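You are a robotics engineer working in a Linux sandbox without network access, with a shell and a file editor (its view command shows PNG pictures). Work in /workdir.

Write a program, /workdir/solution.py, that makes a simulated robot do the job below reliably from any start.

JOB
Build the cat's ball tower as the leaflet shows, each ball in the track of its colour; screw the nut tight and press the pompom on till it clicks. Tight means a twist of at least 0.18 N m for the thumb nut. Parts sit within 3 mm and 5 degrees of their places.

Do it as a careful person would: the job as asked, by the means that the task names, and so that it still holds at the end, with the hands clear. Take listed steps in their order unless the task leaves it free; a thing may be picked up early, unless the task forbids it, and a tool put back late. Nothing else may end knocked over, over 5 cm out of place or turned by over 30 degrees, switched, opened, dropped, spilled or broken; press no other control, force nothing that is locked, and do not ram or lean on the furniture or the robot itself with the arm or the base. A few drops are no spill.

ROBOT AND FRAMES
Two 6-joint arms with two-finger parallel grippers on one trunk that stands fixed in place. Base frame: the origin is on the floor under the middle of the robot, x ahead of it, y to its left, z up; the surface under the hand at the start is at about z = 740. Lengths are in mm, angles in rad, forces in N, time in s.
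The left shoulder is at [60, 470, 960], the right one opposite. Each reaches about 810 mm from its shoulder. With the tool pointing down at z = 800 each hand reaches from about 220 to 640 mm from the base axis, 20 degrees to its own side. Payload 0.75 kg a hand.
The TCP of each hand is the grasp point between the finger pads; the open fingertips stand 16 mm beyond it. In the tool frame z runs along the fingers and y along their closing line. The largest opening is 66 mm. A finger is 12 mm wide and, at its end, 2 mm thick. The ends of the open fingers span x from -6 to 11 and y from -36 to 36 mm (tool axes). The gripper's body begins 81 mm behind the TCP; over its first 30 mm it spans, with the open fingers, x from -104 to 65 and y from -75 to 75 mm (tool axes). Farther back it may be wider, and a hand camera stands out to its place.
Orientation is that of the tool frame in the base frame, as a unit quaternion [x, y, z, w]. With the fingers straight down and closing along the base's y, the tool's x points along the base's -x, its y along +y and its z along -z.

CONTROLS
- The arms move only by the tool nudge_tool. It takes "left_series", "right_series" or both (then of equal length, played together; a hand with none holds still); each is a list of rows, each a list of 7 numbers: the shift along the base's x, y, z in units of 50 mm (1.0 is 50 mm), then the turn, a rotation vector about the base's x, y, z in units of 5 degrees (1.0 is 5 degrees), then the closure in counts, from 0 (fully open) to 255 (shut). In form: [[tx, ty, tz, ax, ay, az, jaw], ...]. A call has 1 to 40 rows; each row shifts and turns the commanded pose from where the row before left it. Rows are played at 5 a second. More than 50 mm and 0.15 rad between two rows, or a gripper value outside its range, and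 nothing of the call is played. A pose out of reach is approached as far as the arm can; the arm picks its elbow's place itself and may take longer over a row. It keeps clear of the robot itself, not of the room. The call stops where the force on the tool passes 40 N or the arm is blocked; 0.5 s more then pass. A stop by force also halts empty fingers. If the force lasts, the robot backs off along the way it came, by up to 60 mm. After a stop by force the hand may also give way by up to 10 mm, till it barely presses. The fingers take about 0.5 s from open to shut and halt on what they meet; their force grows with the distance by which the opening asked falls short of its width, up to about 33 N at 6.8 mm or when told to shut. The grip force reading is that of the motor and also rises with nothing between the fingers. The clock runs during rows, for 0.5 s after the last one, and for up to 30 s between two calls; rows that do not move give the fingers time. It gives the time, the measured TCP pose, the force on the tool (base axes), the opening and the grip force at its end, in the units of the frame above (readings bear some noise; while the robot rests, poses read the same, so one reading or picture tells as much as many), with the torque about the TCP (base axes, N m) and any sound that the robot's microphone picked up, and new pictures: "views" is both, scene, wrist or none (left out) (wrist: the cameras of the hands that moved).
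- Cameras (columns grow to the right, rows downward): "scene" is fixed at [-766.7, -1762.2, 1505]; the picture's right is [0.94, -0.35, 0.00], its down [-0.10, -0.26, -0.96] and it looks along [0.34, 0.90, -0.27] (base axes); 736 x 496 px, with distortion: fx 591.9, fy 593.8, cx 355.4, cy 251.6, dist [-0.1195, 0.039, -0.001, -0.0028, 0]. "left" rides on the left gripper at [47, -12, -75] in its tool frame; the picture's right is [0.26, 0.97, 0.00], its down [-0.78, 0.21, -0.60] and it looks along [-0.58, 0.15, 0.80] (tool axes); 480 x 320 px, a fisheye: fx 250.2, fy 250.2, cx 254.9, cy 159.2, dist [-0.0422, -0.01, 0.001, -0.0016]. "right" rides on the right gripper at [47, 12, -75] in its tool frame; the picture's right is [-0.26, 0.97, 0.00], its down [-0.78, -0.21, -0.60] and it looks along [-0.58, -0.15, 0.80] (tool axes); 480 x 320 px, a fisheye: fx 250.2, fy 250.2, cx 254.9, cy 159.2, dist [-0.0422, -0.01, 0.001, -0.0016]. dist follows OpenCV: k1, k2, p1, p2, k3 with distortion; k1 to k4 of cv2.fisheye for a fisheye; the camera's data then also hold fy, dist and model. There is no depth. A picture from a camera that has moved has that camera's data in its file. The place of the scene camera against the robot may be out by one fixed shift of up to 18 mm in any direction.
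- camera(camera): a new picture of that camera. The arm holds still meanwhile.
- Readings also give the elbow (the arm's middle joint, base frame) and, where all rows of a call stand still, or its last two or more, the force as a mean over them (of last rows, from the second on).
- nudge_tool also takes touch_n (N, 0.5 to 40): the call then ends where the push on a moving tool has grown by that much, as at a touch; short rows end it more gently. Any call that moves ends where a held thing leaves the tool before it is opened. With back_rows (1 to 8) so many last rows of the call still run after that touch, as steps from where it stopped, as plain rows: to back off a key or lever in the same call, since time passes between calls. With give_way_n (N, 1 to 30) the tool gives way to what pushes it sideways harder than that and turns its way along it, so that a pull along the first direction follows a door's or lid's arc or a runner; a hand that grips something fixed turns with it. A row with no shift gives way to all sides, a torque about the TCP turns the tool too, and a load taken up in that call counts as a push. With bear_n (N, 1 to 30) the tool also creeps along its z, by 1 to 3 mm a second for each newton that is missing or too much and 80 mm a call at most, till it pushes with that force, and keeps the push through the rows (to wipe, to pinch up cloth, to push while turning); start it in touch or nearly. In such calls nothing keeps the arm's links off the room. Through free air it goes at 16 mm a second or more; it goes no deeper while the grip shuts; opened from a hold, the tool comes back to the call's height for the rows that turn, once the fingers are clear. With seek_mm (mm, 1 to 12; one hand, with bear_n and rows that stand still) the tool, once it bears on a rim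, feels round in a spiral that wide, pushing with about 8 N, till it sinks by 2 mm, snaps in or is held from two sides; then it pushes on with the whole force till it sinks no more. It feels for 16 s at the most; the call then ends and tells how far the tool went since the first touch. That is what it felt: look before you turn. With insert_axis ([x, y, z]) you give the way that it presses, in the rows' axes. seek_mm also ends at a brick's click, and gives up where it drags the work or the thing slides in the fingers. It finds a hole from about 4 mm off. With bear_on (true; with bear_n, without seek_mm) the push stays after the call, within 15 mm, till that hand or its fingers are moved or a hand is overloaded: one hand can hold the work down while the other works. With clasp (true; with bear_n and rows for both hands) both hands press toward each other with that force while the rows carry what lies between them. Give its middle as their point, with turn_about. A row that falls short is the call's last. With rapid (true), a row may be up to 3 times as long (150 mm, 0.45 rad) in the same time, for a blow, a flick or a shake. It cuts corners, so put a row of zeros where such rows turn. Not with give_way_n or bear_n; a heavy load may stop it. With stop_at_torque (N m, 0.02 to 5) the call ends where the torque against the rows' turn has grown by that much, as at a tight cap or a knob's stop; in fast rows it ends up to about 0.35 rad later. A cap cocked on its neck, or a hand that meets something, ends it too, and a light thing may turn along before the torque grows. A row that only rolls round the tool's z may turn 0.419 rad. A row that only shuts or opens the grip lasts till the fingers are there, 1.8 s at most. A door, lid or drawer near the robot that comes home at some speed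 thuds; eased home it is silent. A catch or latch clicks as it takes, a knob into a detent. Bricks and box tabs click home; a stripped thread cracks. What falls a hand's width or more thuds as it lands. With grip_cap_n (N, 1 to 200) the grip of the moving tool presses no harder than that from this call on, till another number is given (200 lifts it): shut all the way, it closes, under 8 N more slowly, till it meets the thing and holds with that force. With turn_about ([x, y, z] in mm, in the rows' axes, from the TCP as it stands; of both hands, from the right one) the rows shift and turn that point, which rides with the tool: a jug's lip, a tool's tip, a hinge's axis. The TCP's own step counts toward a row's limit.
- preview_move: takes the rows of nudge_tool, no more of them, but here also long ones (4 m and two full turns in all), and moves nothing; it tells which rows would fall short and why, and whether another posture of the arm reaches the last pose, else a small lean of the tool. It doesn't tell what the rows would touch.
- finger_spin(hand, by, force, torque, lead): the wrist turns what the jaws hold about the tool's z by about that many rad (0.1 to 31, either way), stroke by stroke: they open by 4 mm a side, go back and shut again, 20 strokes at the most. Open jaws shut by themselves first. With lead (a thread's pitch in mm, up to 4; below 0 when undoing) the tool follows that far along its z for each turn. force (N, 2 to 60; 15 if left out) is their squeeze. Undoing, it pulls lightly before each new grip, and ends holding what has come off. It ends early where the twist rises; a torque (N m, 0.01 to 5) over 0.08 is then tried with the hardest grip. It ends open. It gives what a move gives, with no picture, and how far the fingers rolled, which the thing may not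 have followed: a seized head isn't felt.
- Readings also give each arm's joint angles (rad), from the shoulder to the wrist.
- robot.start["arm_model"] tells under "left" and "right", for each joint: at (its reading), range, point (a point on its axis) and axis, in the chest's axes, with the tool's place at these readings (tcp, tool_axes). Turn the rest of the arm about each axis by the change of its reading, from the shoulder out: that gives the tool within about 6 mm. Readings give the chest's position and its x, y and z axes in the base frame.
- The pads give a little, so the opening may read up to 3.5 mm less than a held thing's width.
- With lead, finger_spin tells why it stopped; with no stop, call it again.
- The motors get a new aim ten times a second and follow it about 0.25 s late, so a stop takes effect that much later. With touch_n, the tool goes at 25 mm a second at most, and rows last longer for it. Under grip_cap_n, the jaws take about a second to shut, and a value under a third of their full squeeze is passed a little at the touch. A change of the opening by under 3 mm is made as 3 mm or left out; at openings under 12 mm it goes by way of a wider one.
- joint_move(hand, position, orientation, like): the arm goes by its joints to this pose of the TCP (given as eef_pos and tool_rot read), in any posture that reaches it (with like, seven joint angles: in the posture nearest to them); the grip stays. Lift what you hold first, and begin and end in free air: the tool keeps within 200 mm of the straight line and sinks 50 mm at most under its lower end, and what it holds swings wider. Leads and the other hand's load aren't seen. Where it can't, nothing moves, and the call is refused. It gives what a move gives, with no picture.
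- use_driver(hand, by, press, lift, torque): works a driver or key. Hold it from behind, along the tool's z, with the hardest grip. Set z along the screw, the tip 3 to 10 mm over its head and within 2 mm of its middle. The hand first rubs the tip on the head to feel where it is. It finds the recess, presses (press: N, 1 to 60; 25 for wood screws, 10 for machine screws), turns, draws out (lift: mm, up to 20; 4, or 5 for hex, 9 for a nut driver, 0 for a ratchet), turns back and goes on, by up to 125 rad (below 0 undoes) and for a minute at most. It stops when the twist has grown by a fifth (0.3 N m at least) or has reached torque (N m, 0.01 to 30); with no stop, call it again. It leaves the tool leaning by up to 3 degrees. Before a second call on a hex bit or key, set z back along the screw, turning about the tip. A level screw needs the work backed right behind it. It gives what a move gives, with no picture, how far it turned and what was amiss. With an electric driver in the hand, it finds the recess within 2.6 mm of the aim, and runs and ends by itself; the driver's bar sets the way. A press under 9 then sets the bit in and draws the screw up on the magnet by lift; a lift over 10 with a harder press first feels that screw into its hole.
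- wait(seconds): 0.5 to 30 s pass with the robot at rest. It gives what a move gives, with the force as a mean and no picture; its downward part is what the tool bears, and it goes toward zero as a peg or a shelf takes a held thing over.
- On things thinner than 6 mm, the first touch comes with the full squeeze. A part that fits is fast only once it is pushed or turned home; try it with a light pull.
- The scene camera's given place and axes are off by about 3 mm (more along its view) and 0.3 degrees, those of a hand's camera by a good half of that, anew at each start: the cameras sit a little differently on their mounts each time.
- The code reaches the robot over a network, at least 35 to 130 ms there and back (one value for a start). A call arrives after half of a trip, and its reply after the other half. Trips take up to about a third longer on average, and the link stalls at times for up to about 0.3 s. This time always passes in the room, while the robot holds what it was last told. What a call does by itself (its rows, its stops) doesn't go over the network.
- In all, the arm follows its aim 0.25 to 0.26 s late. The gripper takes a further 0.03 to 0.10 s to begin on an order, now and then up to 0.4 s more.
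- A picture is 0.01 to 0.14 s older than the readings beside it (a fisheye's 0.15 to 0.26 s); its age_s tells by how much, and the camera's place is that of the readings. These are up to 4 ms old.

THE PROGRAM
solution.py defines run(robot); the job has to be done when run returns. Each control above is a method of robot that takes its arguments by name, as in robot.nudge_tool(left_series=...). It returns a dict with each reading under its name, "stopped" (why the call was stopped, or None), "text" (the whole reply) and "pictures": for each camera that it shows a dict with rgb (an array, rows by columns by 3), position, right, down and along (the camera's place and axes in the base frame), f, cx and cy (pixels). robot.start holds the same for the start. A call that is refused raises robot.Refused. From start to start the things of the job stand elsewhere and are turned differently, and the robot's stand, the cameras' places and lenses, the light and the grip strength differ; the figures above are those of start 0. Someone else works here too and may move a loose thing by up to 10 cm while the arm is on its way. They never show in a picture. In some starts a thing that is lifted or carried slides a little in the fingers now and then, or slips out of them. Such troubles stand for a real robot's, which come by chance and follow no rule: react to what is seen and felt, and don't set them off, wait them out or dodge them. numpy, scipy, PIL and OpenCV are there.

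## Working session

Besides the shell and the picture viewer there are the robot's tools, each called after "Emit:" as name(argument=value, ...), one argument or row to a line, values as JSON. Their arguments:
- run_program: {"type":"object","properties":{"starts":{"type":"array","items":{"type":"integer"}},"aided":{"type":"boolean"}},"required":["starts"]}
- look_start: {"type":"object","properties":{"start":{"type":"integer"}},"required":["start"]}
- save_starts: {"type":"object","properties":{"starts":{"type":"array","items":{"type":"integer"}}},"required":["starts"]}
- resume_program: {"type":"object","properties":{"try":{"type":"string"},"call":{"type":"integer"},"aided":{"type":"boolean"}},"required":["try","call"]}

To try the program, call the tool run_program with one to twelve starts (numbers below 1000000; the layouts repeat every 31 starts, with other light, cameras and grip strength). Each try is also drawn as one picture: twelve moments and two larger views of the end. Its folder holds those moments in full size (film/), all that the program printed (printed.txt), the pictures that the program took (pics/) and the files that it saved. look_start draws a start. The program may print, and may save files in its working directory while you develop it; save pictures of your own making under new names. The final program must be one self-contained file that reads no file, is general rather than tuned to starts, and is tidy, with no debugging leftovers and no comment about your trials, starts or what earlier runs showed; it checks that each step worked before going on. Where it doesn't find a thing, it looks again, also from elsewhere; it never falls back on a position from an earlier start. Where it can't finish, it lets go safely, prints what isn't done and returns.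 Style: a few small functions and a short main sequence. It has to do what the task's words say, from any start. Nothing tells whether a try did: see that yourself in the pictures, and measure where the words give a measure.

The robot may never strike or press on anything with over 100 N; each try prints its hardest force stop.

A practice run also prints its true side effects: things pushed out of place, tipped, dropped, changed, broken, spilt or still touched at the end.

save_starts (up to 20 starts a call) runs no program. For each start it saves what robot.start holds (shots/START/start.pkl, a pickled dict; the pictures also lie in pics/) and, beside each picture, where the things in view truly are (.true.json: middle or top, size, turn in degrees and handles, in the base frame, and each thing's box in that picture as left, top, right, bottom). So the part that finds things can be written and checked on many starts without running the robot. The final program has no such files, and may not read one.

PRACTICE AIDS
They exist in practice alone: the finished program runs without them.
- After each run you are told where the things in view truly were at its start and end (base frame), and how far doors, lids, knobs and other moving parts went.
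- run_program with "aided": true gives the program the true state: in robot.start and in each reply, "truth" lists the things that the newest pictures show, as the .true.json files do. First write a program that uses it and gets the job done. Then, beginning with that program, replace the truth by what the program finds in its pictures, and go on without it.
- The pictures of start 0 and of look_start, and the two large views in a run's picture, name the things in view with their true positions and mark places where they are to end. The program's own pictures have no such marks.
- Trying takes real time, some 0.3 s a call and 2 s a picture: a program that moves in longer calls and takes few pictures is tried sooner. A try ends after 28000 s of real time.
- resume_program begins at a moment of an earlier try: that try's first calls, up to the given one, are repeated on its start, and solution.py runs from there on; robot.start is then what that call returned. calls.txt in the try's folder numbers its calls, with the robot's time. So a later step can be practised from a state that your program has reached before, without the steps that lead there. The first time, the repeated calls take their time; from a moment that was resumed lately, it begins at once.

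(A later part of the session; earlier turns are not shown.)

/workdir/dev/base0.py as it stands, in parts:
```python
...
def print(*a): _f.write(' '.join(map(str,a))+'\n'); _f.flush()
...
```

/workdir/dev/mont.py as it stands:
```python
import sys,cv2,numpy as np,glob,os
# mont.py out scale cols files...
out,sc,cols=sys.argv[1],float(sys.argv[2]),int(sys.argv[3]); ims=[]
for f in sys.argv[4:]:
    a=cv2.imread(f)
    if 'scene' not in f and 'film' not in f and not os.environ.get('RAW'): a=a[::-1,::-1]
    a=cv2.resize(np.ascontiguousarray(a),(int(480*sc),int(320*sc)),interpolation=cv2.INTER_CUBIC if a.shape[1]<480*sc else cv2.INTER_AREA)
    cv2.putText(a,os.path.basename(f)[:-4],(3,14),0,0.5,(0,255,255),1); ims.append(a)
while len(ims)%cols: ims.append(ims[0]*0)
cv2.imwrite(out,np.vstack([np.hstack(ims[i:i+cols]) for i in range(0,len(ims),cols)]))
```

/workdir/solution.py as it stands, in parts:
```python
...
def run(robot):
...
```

Emit:
run_program(
  starts=[132,133,134,135,136,137,138,139,140,141,142,143],
  aided=false,
)

```text
start 132: the program ran to its end; ended at 1501 s after 727 calls; force stops 0; side effects: none; picture: runs/043_start132/film.png
truly, at the start (base frame, mm): tower base middle [488.0, -83.0, 850.0], turned -90.0 degrees; blue ball middle [352.0, -493.0, 756.0], turned -163.0 degrees; tower spacer middle [358.0, 237.0, 751.0], turned -173.0 degrees; green track middle [500.0, 212.0, 750.0], turned -90.0 degrees; green ball middle [519.0, -232.0, 756.0], turned -120.0 degrees; tower spacer middle [299.0, 232.0, 751.0], turned -69.0 degrees; yellow track middle [525.0, -358.0, 750.0], turned -90.0 degrees; yellow ball middle [548.0, -486.0, 756.0], turned 124.0 degrees; tower spacer middle [323.0, -49.0, 751.0], turned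 -72.0 degrees; orange track middle [372.0, -258.0, 750.0], turned -90.0 degrees; orange ball middle [365.0, -433.0, 760.0], turned -66.0 degrees; tower spacer middle [362.0, 318.0, 751.0], turned 82.0 degrees; tower roof middle [335.0, 86.0, 749.0], turned -90.0 degrees; thumb nut middle [765.0, -369.0, 747.0], turned 42.0 degrees; pompom teaser middle [455.0, -463.0, 752.0], turned 127.0 degrees; ball stand middle [357.0, -404.0, 744.0], turned -90.0 degrees
truly, at the end (base frame, mm): tower base middle [467.0, -53.0, 850.0], turned -90.0 degrees; blue ball middle [388.0, -86.0, 766.0], turned -66.0 degrees; green track middle [467.0, -54.0, 799.0], turned -106.0 degrees; green ball middle [436.0, -120.0, 808.0], turned -107.0 degrees; yellow track middle [466.0, -53.0, 841.0], turned -67.0 degrees; yellow ball middle [409.0, -76.0, 850.0], turned 167.0 degrees; orange track middle [466.0, -53.0, 883.0], turned -71.0 degrees; orange ball middle [422.0, -72.0, 892.0], turned -9.0 degrees; tower roof middle [466.0, -53.0, 924.0], turned -90.0 degrees; thumb nut middle [467.0, -53.0, 940.0], turned 70.0 degrees; pompom teaser middle [467.0, -53.0, 990.0], turned -99.0 degrees; dental chew box middle [350.0, -578.0, 756.0], turned -6.0 degrees; ball stand middle [357.0, -404.0, 744.0], turned -91.0 degrees; puppy biscuit box middle [445.0, -613.0, 759.0], turned -86.0 degrees; kitten food can middle [345.0, -668.0, 759.0], turned -90.0 degrees; address label middle [575.0, -603.0, 815.0], turned -90.0 degrees
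The tower is built.

start 133: the program ran to its end; ended at 1695 s after 808 calls; force stops 0; side effects: none; picture: runs/043_start133/film.png
truly, at the start (base frame, mm): tower base middle [538.0, -83.0, 850.0], turned -90.0 degrees; blue ball middle [314.0, -526.0, 756.0], turned -125.0 degrees; tower spacer middle [356.0, 204.0, 751.0], turned 126.0 degrees; green track middle [550.0, 212.0, 750.0], turned -90.0 degrees; green ball middle [403.0, -515.0, 756.0], turned 11.0 degrees; tower spacer middle [374.0, 317.0, 751.0], turned -102.0 degrees; yellow track middle [575.0, -358.0, 750.0], turned -90.0 degrees; yellow ball middle [362.0, -348.0, 756.0], turned 63.0 degrees; tower spacer middle [382.0, -117.0, 751.0], turned 93.0 degrees; orange track middle [422.0, -257.0, 750.0], turned -90.0 degrees; orange ball middle [331.0, -407.0, 756.0], turned 145.0 degrees; tower spacer middle [558.0, 66.0, 751.0], turned 135.0 degrees; tower roof middle [410.0, 77.0, 749.0], turned -90.0 degrees; thumb nut middle [509.0, -483.0, 747.0], turned 105.0 degrees; pompom teaser middle [747.0, -391.0, 752.0], turned 111.0 degrees; ball stand middle [408.0, -418.0, 744.0], turned -90.0 degrees
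truly, at the end (base frame, mm): tower base middle [491.0, -24.0, 850.0], turned -88.0 degrees; blue ball middle [410.0, -53.0, 766.0], turned -30.0 degrees; green track middle [491.0, -23.0, 799.0], turned -107.0 degrees; green ball middle [424.0, -50.0, 808.0], turned 100.0 degrees; yellow track middle [491.0, -23.0, 841.0], turned -66.0 degrees; yellow ball middle [466.0, -78.0, 850.0], turned 34.0 degrees; orange track middle [490.0, -24.0, 883.0], turned -78.0 degrees; orange ball middle [448.0, -44.0, 892.0], turned 170.0 degrees; tower roof middle [491.0, -23.0, 924.0], turned -101.0 degrees; thumb nut middle [491.0, -24.0, 940.0], turned 133.0 degrees; pompom teaser middle [491.0, -24.0, 990.0], turned -109.0 degrees; dental chew box middle [400.0, -578.0, 756.0], turned -6.0 degrees; ball stand middle [408.0, -418.0, 744.0], turned -90.0 degrees; kitten food can middle [395.0, -668.0, 759.0], turned -90.0 degrees; puppy biscuit box middle [495.0, -613.0, 759.0], turned -86.0 degrees; address label middle [625.0, -603.0, 815.0], turned -90.0 degrees
The tower is built.

start 134: the program ran to its end; ended at 1794 s after 810 calls; force stops 0; side effects: none; picture: runs/043_start134/film.png
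truly, at the start (base frame, mm): tower base middle [538.0, -83.0, 850.0], turned -90.0 degrees; blue ball middle [316.0, -399.0, 756.0], turned 115.0 degrees; tower spacer middle [371.0, 309.0, 751.0], turned 80.0 degrees; green track middle [550.0, 212.0, 750.0], turned -90.0 degrees; green ball middle [439.0, -513.0, 756.0], turned 36.0 degrees; tower spacer middle [415.0, 223.0, 751.0], turned 22.0 degrees; yellow track middle [575.0, -358.0, 750.0], turned -90.0 degrees; yellow ball middle [347.0, -138.0, 756.0], turned -73.0 degrees; tower spacer middle [544.0, 70.0, 751.0], turned -93.0 degrees; orange track middle [422.0, -258.0, 750.0], turned -90.0 degrees; orange ball middle [356.0, -514.0, 756.0], turned 167.0 degrees; tower spacer middle [614.0, 75.0, 751.0], turned -85.0 degrees; tower roof middle [396.0, 108.0, 749.0], turned -99.0 degrees; thumb nut middle [612.0, -497.0, 747.0], turned 94.0 degrees; pompom teaser middle [523.0, -514.0, 752.0], turned 171.0 degrees; ball stand middle [408.0, -418.0, 744.0], turned -90.0 degrees
truly, at the end (base frame, mm): tower base middle [463.0, -56.0, 850.0], turned -89.0 degrees; blue ball middle [383.0, -80.0, 766.0], turned -171.0 degrees; green track middle [463.0, -56.0, 799.0], turned 175.0 degrees; green ball middle [394.0, -82.0, 808.0], turned 111.0 degrees; yellow track middle [463.0, -56.0, 841.0], turned -84.0 degrees; yellow ball middle [405.0, -77.0, 850.0], turned -66.0 degrees; orange track middle [463.0, -56.0, 883.0], turned -81.0 degrees; orange ball middle [416.0, -72.0, 892.0], turned -113.0 degrees; tower roof middle [463.0, -56.0, 924.0], turned -114.0 degrees; thumb nut middle [463.0, -56.0, 940.0], turned 130.0 degrees; pompom teaser middle [463.0, -56.0, 990.0], turned -110.0 degrees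; dental chew box middle [400.0, -578.0, 756.0], turned -6.0 degrees; ball stand middle [408.0, -418.0, 744.0], turned -90.0 degrees; kitten food can middle [395.0, -668.0, 759.0], turned -90.0 degrees; puppy biscuit box middle [495.0, -613.0, 759.0], turned -86.0 degrees; address label middle [625.0, -603.0, 815.0], turned -90.0 degrees
Mishap: the yellow track is no longer where it was.
The tower is built.

start 135: the program ran to its end; ended at 1671 s after 753 calls; force stops 0; side effects: none; picture: runs/043_start135/film.png
truly, at the start (base frame, mm): tower base middle [488.0, -133.0, 850.0], turned -90.0 degrees; blue ball middle [273.0, -487.0, 756.0], turned 164.0 degrees; tower spacer middle [343.0, 177.0, 751.0], turned -73.0 degrees; green track middle [490.0, 177.0, 750.0], turned -86.0 degrees; green ball middle [684.0, -416.0, 756.0], turned -1.0 degrees; tower spacer middle [493.0, 28.0, 751.0], turned -159.0 degrees; yellow track middle [525.0, -408.0, 750.0], turned -90.0 degrees; yellow ball middle [273.0, -429.0, 756.0], turned -47.0 degrees; tower spacer middle [305.0, -105.0, 751.0], turned -157.0 degrees; orange track middle [372.0, -308.0, 750.0], turned -90.0 degrees; orange ball middle [455.0, -559.0, 756.0], turned 70.0 degrees; tower spacer middle [560.0, 26.0, 751.0], turned -110.0 degrees; tower roof middle [360.0, 27.0, 749.0], turned -90.0 degrees; thumb nut middle [366.0, -568.0, 747.0], turned -102.0 degrees; pompom teaser middle [585.0, -558.0, 752.0], turned -126.0 degrees; ball stand middle [358.0, -468.0, 744.0], turned -90.0 degrees
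truly, at the end (base frame, mm): tower base middle [410.0, -94.0, 850.0], turned -89.0 degrees; blue ball middle [333.0, -129.0, 766.0], turned -45.0 degrees; green track middle [410.0, -94.0, 799.0], turned -103.0 degrees; green ball middle [383.0, -160.0, 808.0], turned 31.0 degrees; yellow track middle [410.0, -94.0, 841.0], turned -58.0 degrees; yellow ball middle [356.0, -118.0, 850.0], turned 44.0 degrees; orange track middle [410.0, -94.0, 883.0], turned -71.0 degrees; orange ball middle [366.0, -115.0, 892.0], turned 173.0 degrees; tower roof middle [410.0, -94.0, 924.0], turned -22.0 degrees; thumb nut middle [410.0, -94.0, 940.0], turned -23.0 degrees; pompom teaser middle [410.0, -94.0, 990.0], turned -98.0 degrees; ball stand middle [358.0, -468.0, 744.0], turned -90.0 degrees; dental chew box middle [350.0, -628.0, 756.0], turned -6.0 degrees; puppy biscuit box middle [445.0, -663.0, 759.0], turned -86.0 degrees; kitten food can middle [345.0, -718.0, 759.0], turned -90.0 degrees; address label middle [575.0, -653.0, 815.0], turned -90.0 degrees
The tower is built.

start 136: the program ran to its end; ended at 1694 s after 775 calls; force stops 0; side effects: none; picture: runs/043_start136/film.png
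truly, at the start (base frame, mm): tower base middle [538.0, -83.0, 850.0], turned -90.0 degrees; blue ball middle [414.0, -540.0, 756.0], turned -148.0 degrees; tower spacer middle [367.0, 295.0, 751.0], turned 124.0 degrees; green track middle [535.0, 244.0, 750.0], turned -91.0 degrees; green ball middle [352.0, -511.0, 756.0], turned 46.0 degrees; tower spacer middle [370.0, 177.0, 751.0], turned -148.0 degrees; yellow track middle [575.0, -358.0, 750.0], turned -90.0 degrees; yellow ball middle [561.0, -222.0, 756.0], turned 88.0 degrees; tower spacer middle [390.0, -135.0, 751.0], turned 109.0 degrees; orange track middle [415.0, -278.0, 750.0], turned -89.0 degrees; orange ball middle [586.0, -497.0, 756.0], turned -164.0 degrees; tower spacer middle [563.0, 106.0, 751.0], turned 166.0 degrees; tower roof middle [410.0, 77.0, 749.0], turned -90.0 degrees; thumb nut middle [707.0, -422.0, 747.0], turned 25.0 degrees; pompom teaser middle [512.0, -516.0, 752.0], turned 137.0 degrees; ball stand middle [408.0, -418.0, 744.0], turned -90.0 degrees
truly, at the end (base frame, mm): tower base middle [491.0, -32.0, 850.0], turned -92.0 degrees; blue ball middle [414.0, -65.0, 766.0], turned -22.0 degrees; green track middle [492.0, -32.0, 799.0], turned -112.0 degrees; green ball middle [424.0, -59.0, 808.0], turned 137.0 degrees; yellow track middle [491.0, -32.0, 841.0], turned -60.0 degrees; yellow ball middle [464.0, -85.0, 850.0], turned 102.0 degrees; orange track middle [491.0, -32.0, 883.0], turned -74.0 degrees; orange ball middle [446.0, -49.0, 892.0], turned -113.0 degrees; tower spacer middle [492.0, -32.0, 904.0], turned 155.0 degrees; tower roof middle [492.0, -32.0, 924.0], turned -100.0 degrees; thumb nut middle [491.0, -32.0, 940.0], turned 22.0 degrees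; pompom teaser middle [491.0, -32.0, 990.0], turned -121.0 degrees; dental chew box middle [400.0, -578.0, 756.0], turned -6.0 degrees; ball stand middle [408.0, -418.0, 744.0], turned -90.0 degrees; kitten food can middle [395.0, -668.0, 759.0], turned -90.0 degrees; puppy biscuit box middle [495.0, -613.0, 759.0], turned -86.0 degrees
The tower is built.

start 137: the program ran to its end; ended at 2060 s after 947 calls; force stops 0; side effects: none; picture: runs/043_start137/film.png
truly, at the start (base frame, mm): tower base middle [588.0, -83.0, 850.0], turned -90.0 degrees; blue ball middle [531.0, -480.0, 756.0], turned 145.0 degrees; tower spacer middle [431.0, -24.0, 751.0], turned -100.0 degrees; green track middle [614.0, 273.0, 750.0], turned -7.0 degrees; green ball middle [388.0, -360.0, 756.0], turned -173.0 degrees; tower spacer middle [414.0, 218.0, 751.0], turned -14.0 degrees; yellow track middle [625.0, -358.0, 750.0], turned -90.0 degrees; yellow ball middle [389.0, -497.0, 756.0], turned -177.0 degrees; tower spacer middle [419.0, -86.0, 751.0], turned -88.0 degrees; orange track middle [472.0, -258.0, 750.0], turned -90.0 degrees; orange ball middle [692.0, -495.0, 756.0], turned 87.0 degrees; tower spacer middle [576.0, 102.0, 751.0], turned -112.0 degrees; tower roof middle [460.0, 77.0, 749.0], turned -90.0 degrees; thumb nut middle [768.0, -353.0, 747.0], turned -106.0 degrees; pompom teaser middle [597.0, -220.0, 752.0], turned 176.0 degrees; ball stand middle [458.0, -418.0, 744.0], turned -90.0 degrees
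truly, at the end (base frame, mm): tower base middle [501.0, -20.0, 850.0], turned -93.0 degrees; blue ball middle [421.0, -45.0, 766.0], turned -173.0 degrees; green track middle [501.0, -21.0, 799.0], turned -37.0 degrees; green ball middle [431.0, -42.0, 808.0], turned -134.0 degrees; yellow track middle [501.0, -20.0, 841.0], turned -83.0 degrees; yellow ball middle [442.0, -38.0, 850.0], turned -114.0 degrees; orange track middle [501.0, -20.0, 883.0], turned -81.0 degrees; orange ball middle [455.0, -37.0, 892.0], turned 148.0 degrees; tower spacer middle [501.0, -21.0, 904.0], turned -100.0 degrees; tower roof middle [501.0, -21.0, 924.0], turned -110.0 degrees; thumb nut middle [501.0, -20.0, 940.0], turned -88.0 degrees; dental chew box middle [450.0, -578.0, 756.0], turned -6.0 degrees; ball stand middle [458.0, -418.0, 744.0], turned -90.0 degrees; kitten food can middle [445.0, -668.0, 759.0], turned -90.0 degrees; puppy biscuit box middle [545.0, -613.0, 759.0], turned -86.0 degrees
Mishap: the nut did not go over the post.
The tower is built.

start 138: the program ran to its end; ended at 1777 s after 791 calls; force stops 0; side effects: none; picture: runs/043_start138/film.png
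truly, at the start (base frame, mm): tower base middle [488.0, -32.0, 850.0], turned -90.0 degrees; blue ball middle [546.0, -456.0, 756.0], turned -117.0 degrees; tower spacer middle [291.0, 311.0, 751.0], turned -153.0 degrees; green track middle [560.0, 296.0, 750.0], turned -82.0 degrees; green ball middle [480.0, -470.0, 756.0], turned -32.0 degrees; tower spacer middle [380.0, 291.0, 751.0], turned 62.0 degrees; yellow track middle [525.0, -307.0, 750.0], turned -90.0 degrees; yellow ball middle [710.0, -307.0, 756.0], turned -127.0 degrees; tower spacer middle [313.0, -75.0, 751.0], turned 178.0 degrees; orange track middle [354.0, -220.0, 750.0], turned -89.0 degrees; orange ball middle [351.0, -346.0, 760.0], turned 161.0 degrees; tower spacer middle [331.0, 375.0, 751.0], turned -50.0 degrees; tower roof middle [345.0, 146.0, 749.0], turned -94.0 degrees; thumb nut middle [304.0, -455.0, 747.0], turned -89.0 degrees; pompom teaser middle [577.0, -180.0, 752.0], turned 127.0 degrees; ball stand middle [358.0, -367.0, 744.0], turned -90.0 degrees
truly, at the end (base frame, mm): tower base middle [489.0, -34.0, 850.0], turned -91.0 degrees; blue ball middle [411.0, -67.0, 766.0], turned -42.0 degrees; green track middle [489.0, -35.0, 799.0], turned -108.0 degrees; green ball middle [422.0, -63.0, 808.0], turned 51.0 degrees; yellow track middle [489.0, -34.0, 841.0], turned -71.0 degrees; yellow ball middle [465.0, -90.0, 850.0], turned -99.0 degrees; orange track middle [489.0, -35.0, 883.0], turned -74.0 degrees; orange ball middle [469.0, -78.0, 892.0], turned 167.0 degrees; tower roof middle [489.0, -34.0, 924.0], turned -97.0 degrees; thumb nut middle [489.0, -34.0, 940.0], turned -27.0 degrees; dental chew box middle [350.0, -528.0, 756.0], turned -6.0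 degrees; kitten food can middle [345.0, -618.0, 759.0], turned -90.0 degrees; puppy biscuit box middle [445.0, -562.0, 759.0], turned -86.0 degrees; ball stand middle [358.0, -368.0, 744.0], turned -90.0 degrees; address label middle [575.0, -553.0, 815.0], turned -90.0 degrees; label feeder middle [601.0, -552.0, 777.0], turned -90.0 degrees
Mishap: the cap is no longer where it was.
The tower is built.

start 139: the program ran to its end; ended at 2048 s after 870 calls; force stops 0; side effects: none; picture: runs/043_start139/film.png
truly, at the start (base frame, mm): tower base middle [488.0, -33.0, 850.0], turned -90.0 degrees; blue ball middle [305.0, -461.0, 756.0], turned -77.0 degrees; tower spacer middle [308.0, 310.0, 751.0], turned 39.0 degrees; green track middle [499.0, 269.0, 750.0], turned -90.0 degrees; green ball middle [518.0, -182.0, 756.0], turned 58.0 degrees; tower spacer middle [357.0, 246.0, 751.0], turned 92.0 degrees; yellow track middle [525.0, -308.0, 750.0], turned -90.0 degrees; yellow ball middle [386.0, -371.0, 760.0], turned -157.0 degrees; tower spacer middle [447.0, 126.0, 751.0], turned -99.0 degrees; orange track middle [369.0, -213.0, 750.0], turned -91.0 degrees; orange ball middle [408.0, -453.0, 756.0], turned 24.0 degrees; tower spacer middle [501.0, 137.0, 751.0], turned -84.0 degrees; tower roof middle [346.0, 147.0, 749.0], turned -89.0 degrees; thumb nut middle [468.0, -454.0, 747.0], turned -154.0 degrees; pompom teaser middle [692.0, -364.0, 752.0], turned -44.0 degrees; ball stand middle [358.0, -368.0, 744.0], turned -90.0 degrees
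truly, at the end (base frame, mm): tower base middle [488.0, -32.0, 850.0], turned -91.0 degrees; blue ball middle [412.0, -73.0, 766.0], turned -5.0 degrees; green track middle [488.0, -32.0, 799.0], turned -116.0 degrees; green ball middle [459.0, -99.0, 808.0], turned 68.0 degrees; yellow track middle [488.0, -33.0, 841.0], turned -107.0 degrees; yellow ball middle [464.0, -89.0, 850.0], turned -130.0 degrees; orange track middle [488.0, -32.0, 883.0], turned -86.0 degrees; orange ball middle [443.0, -53.0, 892.0], turned 103.0 degrees; tower roof middle [488.0, -32.0, 924.0], turned -92.0 degrees; thumb nut middle [488.0, -32.0, 940.0], turned -127.0 degrees; pompom teaser middle [488.0, -32.0, 990.0], turned -122.0 degrees; dental chew box middle [350.0, -528.0, 756.0], turned -6.0 degrees; ball stand middle [358.0, -368.0, 744.0], turned -90.0 degrees; puppy biscuit box middle [445.0, -563.0, 759.0], turned -86.0 degrees; kitten food can middle [345.0, -618.0, 759.0], turned -90.0 degrees; address label middle [575.0, -553.0, 815.0], turned -90.0 degrees
Mishap: the left arm was stopped.
Mishap: the spacer is no longer where it was.
The tower is built.

start 140: the program ran to its end; ended at 1614 s after 772 calls; force stops 0; side effects: none; picture: runs/043_start140/film.png
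truly, at the start (base frame, mm): tower base middle [488.0, -33.0, 850.0], turned -90.0 degrees; blue ball middle [314.0, -455.0, 756.0], turned 13.0 degrees; tower spacer middle [323.0, 352.0, 751.0], turned 5.0 degrees; green track middle [484.0, 278.0, 750.0], turned -85.0 degrees; green ball middle [339.0, -365.0, 760.0], turned 11.0 degrees; tower spacer middle [307.0, 252.0, 751.0], turned -16.0 degrees; yellow track middle [537.0, -342.0, 750.0], turned -88.0 degrees; yellow ball middle [389.0, -337.0, 762.0], turned -90.0 degrees; tower spacer middle [322.0, -76.0, 751.0], turned -47.0 degrees; orange track middle [372.0, -208.0, 750.0], turned -90.0 degrees; orange ball middle [389.0, -399.0, 762.0], turned -111.0 degrees; tower spacer middle [309.0, -13.0, 751.0], turned 90.0 degrees; tower roof middle [360.0, 127.0, 749.0], turned -90.0 degrees; thumb nut middle [276.0, -328.0, 747.0], turned 90.0 degrees; pompom teaser middle [748.0, -346.0, 752.0], turned 77.0 degrees; ball stand middle [358.0, -368.0, 744.0], turned -90.0 degrees
truly, at the end (base frame, mm): tower base middle [485.0, -27.0, 850.0], turned -95.0 degrees; blue ball middle [406.0, -58.0, 766.0], turned 91.0 degrees; green track middle [485.0, -26.0, 799.0], turned -116.0 degrees; green ball middle [417.0, -53.0, 808.0], turned 36.0 degrees; yellow track middle [485.0, -27.0, 841.0], turned -69.0 degrees; yellow ball middle [428.0, -51.0, 850.0], turned -39.0 degrees; orange track middle [485.0, -27.0, 883.0], turned -90.0 degrees; orange ball middle [441.0, -48.0, 892.0], turned -91.0 degrees; tower roof middle [485.0, -27.0, 924.0], turned -99.0 degrees; thumb nut middle [485.0, -27.0, 940.0], turned -27.0 degrees; pompom teaser middle [485.0, -27.0, 990.0], turned -97.0 degrees; dental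 chew box middle [350.0, -528.0, 756.0], turned -6.0 degrees; kitten food can middle [345.0, -618.0, 759.0], turned -90.0 degrees; puppy biscuit box middle [445.0, -563.0, 759.0], turned -86.0 degrees; ball stand middle [357.0, -368.0, 744.0], turned -90.0 degrees; address label middle [575.0, -553.0, 815.0], turned -90.0 degrees
The tower is built.

start 141: the program ran to its end; ended at 1639 s after 720 calls; force stops 0; side effects: none; picture: runs/043_start141/film.png
truly, at the start (base frame, mm): tower base middle [488.0, -33.0, 850.0], turned -90.0 degrees; blue ball middle [402.0, -465.0, 756.0], turned 110.0 degrees; tower spacer middle [364.0, 318.0, 751.0], turned -151.0 degrees; green track middle [504.0, 260.0, 750.0], turned -89.0 degrees; green ball middle [348.0, -461.0, 756.0], turned 88.0 degrees; tower spacer middle [333.0, -69.0, 751.0], turned 52.0 degrees; yellow track middle [525.0, -308.0, 750.0], turned -90.0 degrees; yellow ball middle [433.0, -394.0, 756.0], turned 96.0 degrees; tower spacer middle [317.0, 42.0, 751.0], turned 122.0 degrees; orange track middle [356.0, -229.0, 750.0], turned -91.0 degrees; orange ball middle [269.0, -383.0, 756.0], turned 128.0 degrees; tower spacer middle [540.0, 125.0, 751.0], turned -92.0 degrees; tower roof middle [352.0, 148.0, 749.0], turned -83.0 degrees; thumb nut middle [459.0, -435.0, 747.0], turned 4.0 degrees; pompom teaser middle [506.0, -187.0, 752.0], turned -75.0 degrees; ball stand middle [359.0, -370.0, 744.0], turned -91.0 degrees
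truly, at the end (base frame, mm): tower base middle [486.0, -31.0, 850.0], turned -92.0 degrees; blue ball middle [408.0, -63.0, 766.0], turned -89.0 degrees; green track middle [486.0, -31.0, 799.0], turned -119.0 degrees; green ball middle [418.0, -62.0, 808.0], turned 179.0 degrees; tower spacer middle [487.0, -31.0, 862.0], turned 69.0 degrees; yellow track middle [486.0, -31.0, 841.0], turned -108.0 degrees; yellow ball middle [430.0, -57.0, 850.0], turned 160.0 degrees; tower spacer middle [487.0, -31.0, 904.0], turned 109.0 degrees; orange track middle [486.0, -32.0, 883.0], turned -105.0 degrees; orange ball middle [465.0, -77.0, 892.0], turned 44.0 degrees; tower roof middle [486.0, -31.0, 924.0], turned -106.0 degrees; thumb nut middle [486.0, -31.0, 940.0], turned 23.0 degrees; pompom teaser middle [486.0, -31.0, 990.0], turned -109.0 degrees; dental chew box middle [350.0, -528.0, 756.0], turned -6.0 degrees; ball stand middle [359.0, -370.0, 744.0], turned -91.0 degrees; puppy biscuit box middle [445.0, -563.0, 759.0], turned -86.0 degrees
Mishap: the green track is no longer where it was.
The tower is built.

start 142: the program ran to its end; ended at 1540 s after 670 calls; force stops 0; side effects: none; picture: runs/043_start142/film.png
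truly, at the start (base frame, mm): tower base middle [488.0, -32.0, 850.0], turned -90.0 degrees; blue ball middle [296.0, -451.0, 756.0], turned -105.0 degrees; tower spacer middle [308.0, 316.0, 751.0], turned 171.0 degrees; green track middle [500.0, 262.0, 750.0], turned -90.0 degrees; green ball middle [693.0, -284.0, 756.0], turned 36.0 degrees; tower spacer middle [334.0, 252.0, 751.0], turned -148.0 degrees; yellow track middle [525.0, -307.0, 750.0], turned -90.0 degrees; yellow ball middle [509.0, -188.0, 756.0], turned 134.0 degrees; tower spacer middle [368.0, 347.0, 751.0], turned -83.0 degrees; orange track middle [361.0, -215.0, 750.0], turned -94.0 degrees; orange ball middle [566.0, -183.0, 756.0], turned 171.0 degrees; tower spacer middle [277.0, 239.0, 751.0], turned 91.0 degrees; tower roof middle [360.0, 127.0, 749.0], turned -90.0 degrees; thumb nut middle [743.0, -357.0, 747.0], turned 159.0 degrees; pompom teaser middle [587.0, -452.0, 752.0], turned 178.0 degrees; ball stand middle [358.0, -367.0, 744.0], turned -90.0 degrees
truly, at the end (base frame, mm): tower base middle [488.0, -33.0, 850.0], turned -92.0 degrees; blue ball middle [410.0, -64.0, 766.0], turned -25.0 degrees; green track middle [489.0, -33.0, 799.0], turned -111.0 degrees; green ball middle [458.0, -99.0, 808.0], turned 49.0 degrees; yellow track middle [489.0, -33.0, 841.0], turned -72.0 degrees; yellow ball middle [461.0, -87.0, 850.0], turned 156.0 degrees; orange track middle [489.0, -33.0, 883.0], turned -97.0 degrees; orange ball middle [465.0, -77.0, 892.0], turned -161.0 degrees; tower roof middle [489.0, -33.0, 924.0], turned -88.0 degrees; thumb nut middle [488.0, -33.0, 940.0], turned 93.0 degrees; pompom teaser middle [488.0, -33.0, 990.0], turned -98.0 degrees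; dental chew box middle [350.0, -528.0, 756.0], turned -6.0 degrees; puppy biscuit box middle [445.0, -562.0, 759.0], turned -86.0 degrees; kitten food can middle [345.0, -618.0, 759.0], turned -90.0 degrees; ball stand middle [358.0, -367.0, 744.0], turned -90.0 degrees; address label middle [575.0, -553.0, 815.0], turned -90.0 degrees
The tower is built.

start 143: the program ran to its end; ended at 1600 s after 735 calls; force stops 0; side effects: none; picture: runs/043_start143/film.png
truly, at the start (base frame, mm): tower base middle [488.0, -32.0, 850.0], turned -90.0 degrees; blue ball middle [297.0, -463.0, 756.0], turned -11.0 degrees; tower spacer middle [341.0, 316.0, 751.0], turned -20.0 degrees; green track middle [500.0, 262.0, 750.0], turned -90.0 degrees; green ball middle [310.0, -30.0, 756.0], turned -94.0 degrees; tower spacer middle [279.0, 372.0, 751.0], turned -102.0 degrees; yellow track middle [525.0, -307.0, 750.0], turned -90.0 degrees; yellow ball middle [288.0, -328.0, 756.0], turned -98.0 degrees; tower spacer middle [496.0, 122.0, 751.0], turned -110.0 degrees; orange track middle [364.0, -217.0, 750.0], turned -88.0 degrees; orange ball middle [414.0, -461.0, 756.0], turned -96.0 degrees; tower spacer middle [574.0, 121.0, 751.0], turned -96.0 degrees; tower roof middle [348.0, 140.0, 749.0], turned -96.0 degrees; thumb nut middle [491.0, -438.0, 747.0], turned -145.0 degrees; pompom teaser middle [705.0, -349.0, 752.0], turned -60.0 degrees; ball stand middle [358.0, -367.0, 744.0], turned -90.0 degrees
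truly, at the end (base frame, mm): tower base middle [487.0, -34.0, 850.0], turned -91.0 degrees; blue ball middle [411.0, -72.0, 766.0], turned 74.0 degrees; green track middle [487.0, -33.0, 799.0], turned -122.0 degrees; green ball middle [457.0, -99.0, 808.0], turned -111.0 degrees; yellow track middle [487.0, -34.0, 841.0], turned -60.0 degrees; yellow ball middle [462.0, -90.0, 850.0], turned -172.0 degrees; orange track middle [487.0, -34.0, 883.0], turned -89.0 degrees; orange ball middle [443.0, -56.0, 892.0], turned -4.0 degrees; tower roof middle [487.0, -34.0, 924.0], turned -91.0 degrees; thumb nut middle [487.0, -34.0, 940.0], turned -118.0 degrees; pompom teaser middle [487.0, -34.0, 990.0], turned -121.0 degrees; dental chew box middle [350.0, -528.0, 756.0], turned -6.0 degrees; ball stand middle [358.0, -367.0, 744.0], turned -90.0 degrees; kitten food can middle [345.0, -618.0, 759.0], turned -90.0 degrees; puppy biscuit box middle [445.0, -562.0, 759.0], turned -86.0 degrees; address label middle [575.0, -553.0, 815.0], turned -90.0 degrees
The tower is built.
```

```bash
cd /workdir; cmp solution.py tmp/final_041.py && echo same; python - <<'E'
import glob,os,json,re,subprocess,cv2,numpy as np
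rows=[]
for s in (137,138):
    fs=sorted(glob.glob(f'runs/043_start{s}/film/*.png')); print(s,[os.path.basename(f) for f in fs[-3:]],cv2.imread(fs[-1]).shape)
    pics=sorted(glob.glob(f'runs/043_start{s}/pics/*t.png'),key=lambda f:int(os.path.basename(f).split('_')[0]))
    rows.append(np.hstack([cv2.resize(cv2.imread(f),(736,496)) for f in fs[-2:]]))
cv2.imwrite('tmp/m0.png',np.vstack(rows))
s=139
pics=sorted(glob.glob(f'runs/043_start{s}/pics/*t.png'),key=lambda f:int(os.path.basename(f).split('_')[0]))
seq=''.join('l' if 'left' in f else 'r' for f in pics); fs=[]
for e in [m.start() for m in re.finditer('(?=rrl{9}r{9})',seq)]:
    if e>5 and min(json.load(open(f[:-4]+'.json'))['position'][2] for f in pics[e+2:e+11])>1000: fs+=pics[e-2:e+1]+[pics[e+4]]
subprocess.run(['python','dev/mont.py','tmp/m1.png','0.7','4',*fs])
E
```

```text
same
137 ['09_1411s.png', '10_1736s.png', '11_2060s.png'] (400, 640, 3)
138 ['09_1267s.png', '10_1566s.png', '11_1777s.png'] (400, 640, 3)
```

View /workdir/tmp/m0.png

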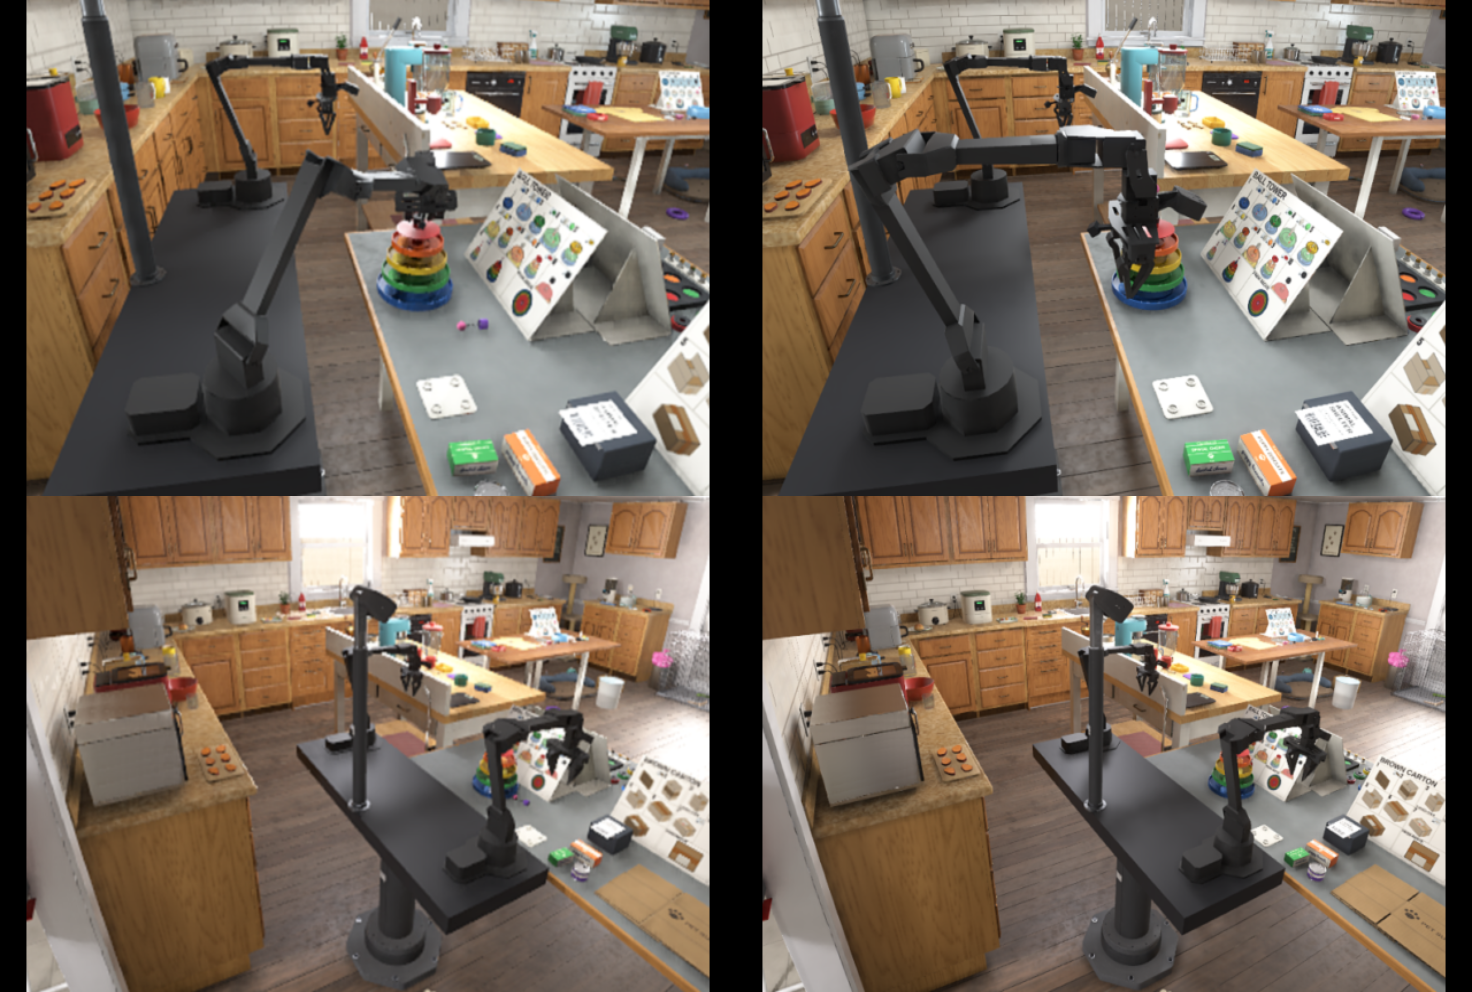

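View /workdir/tmp/m1.png

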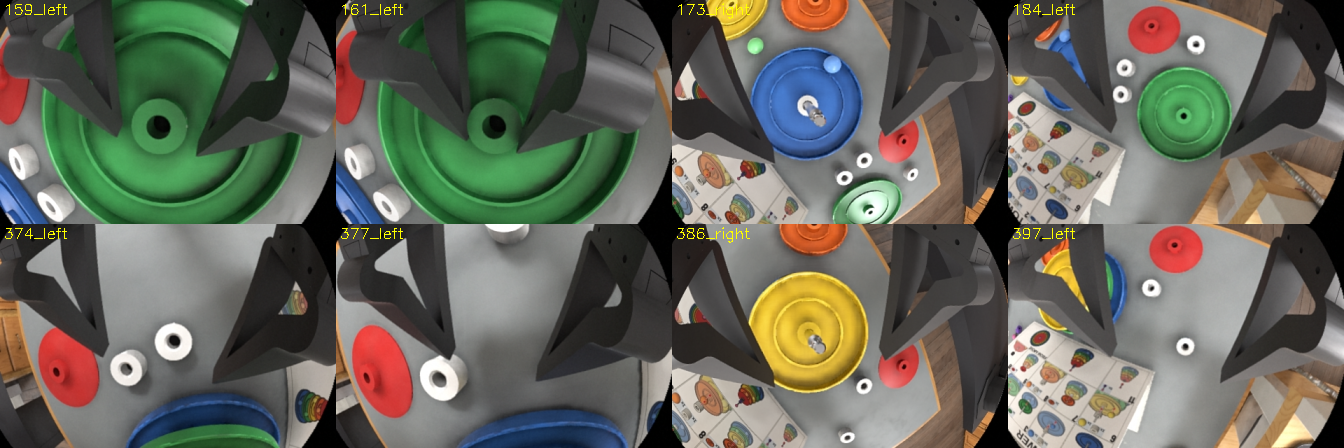

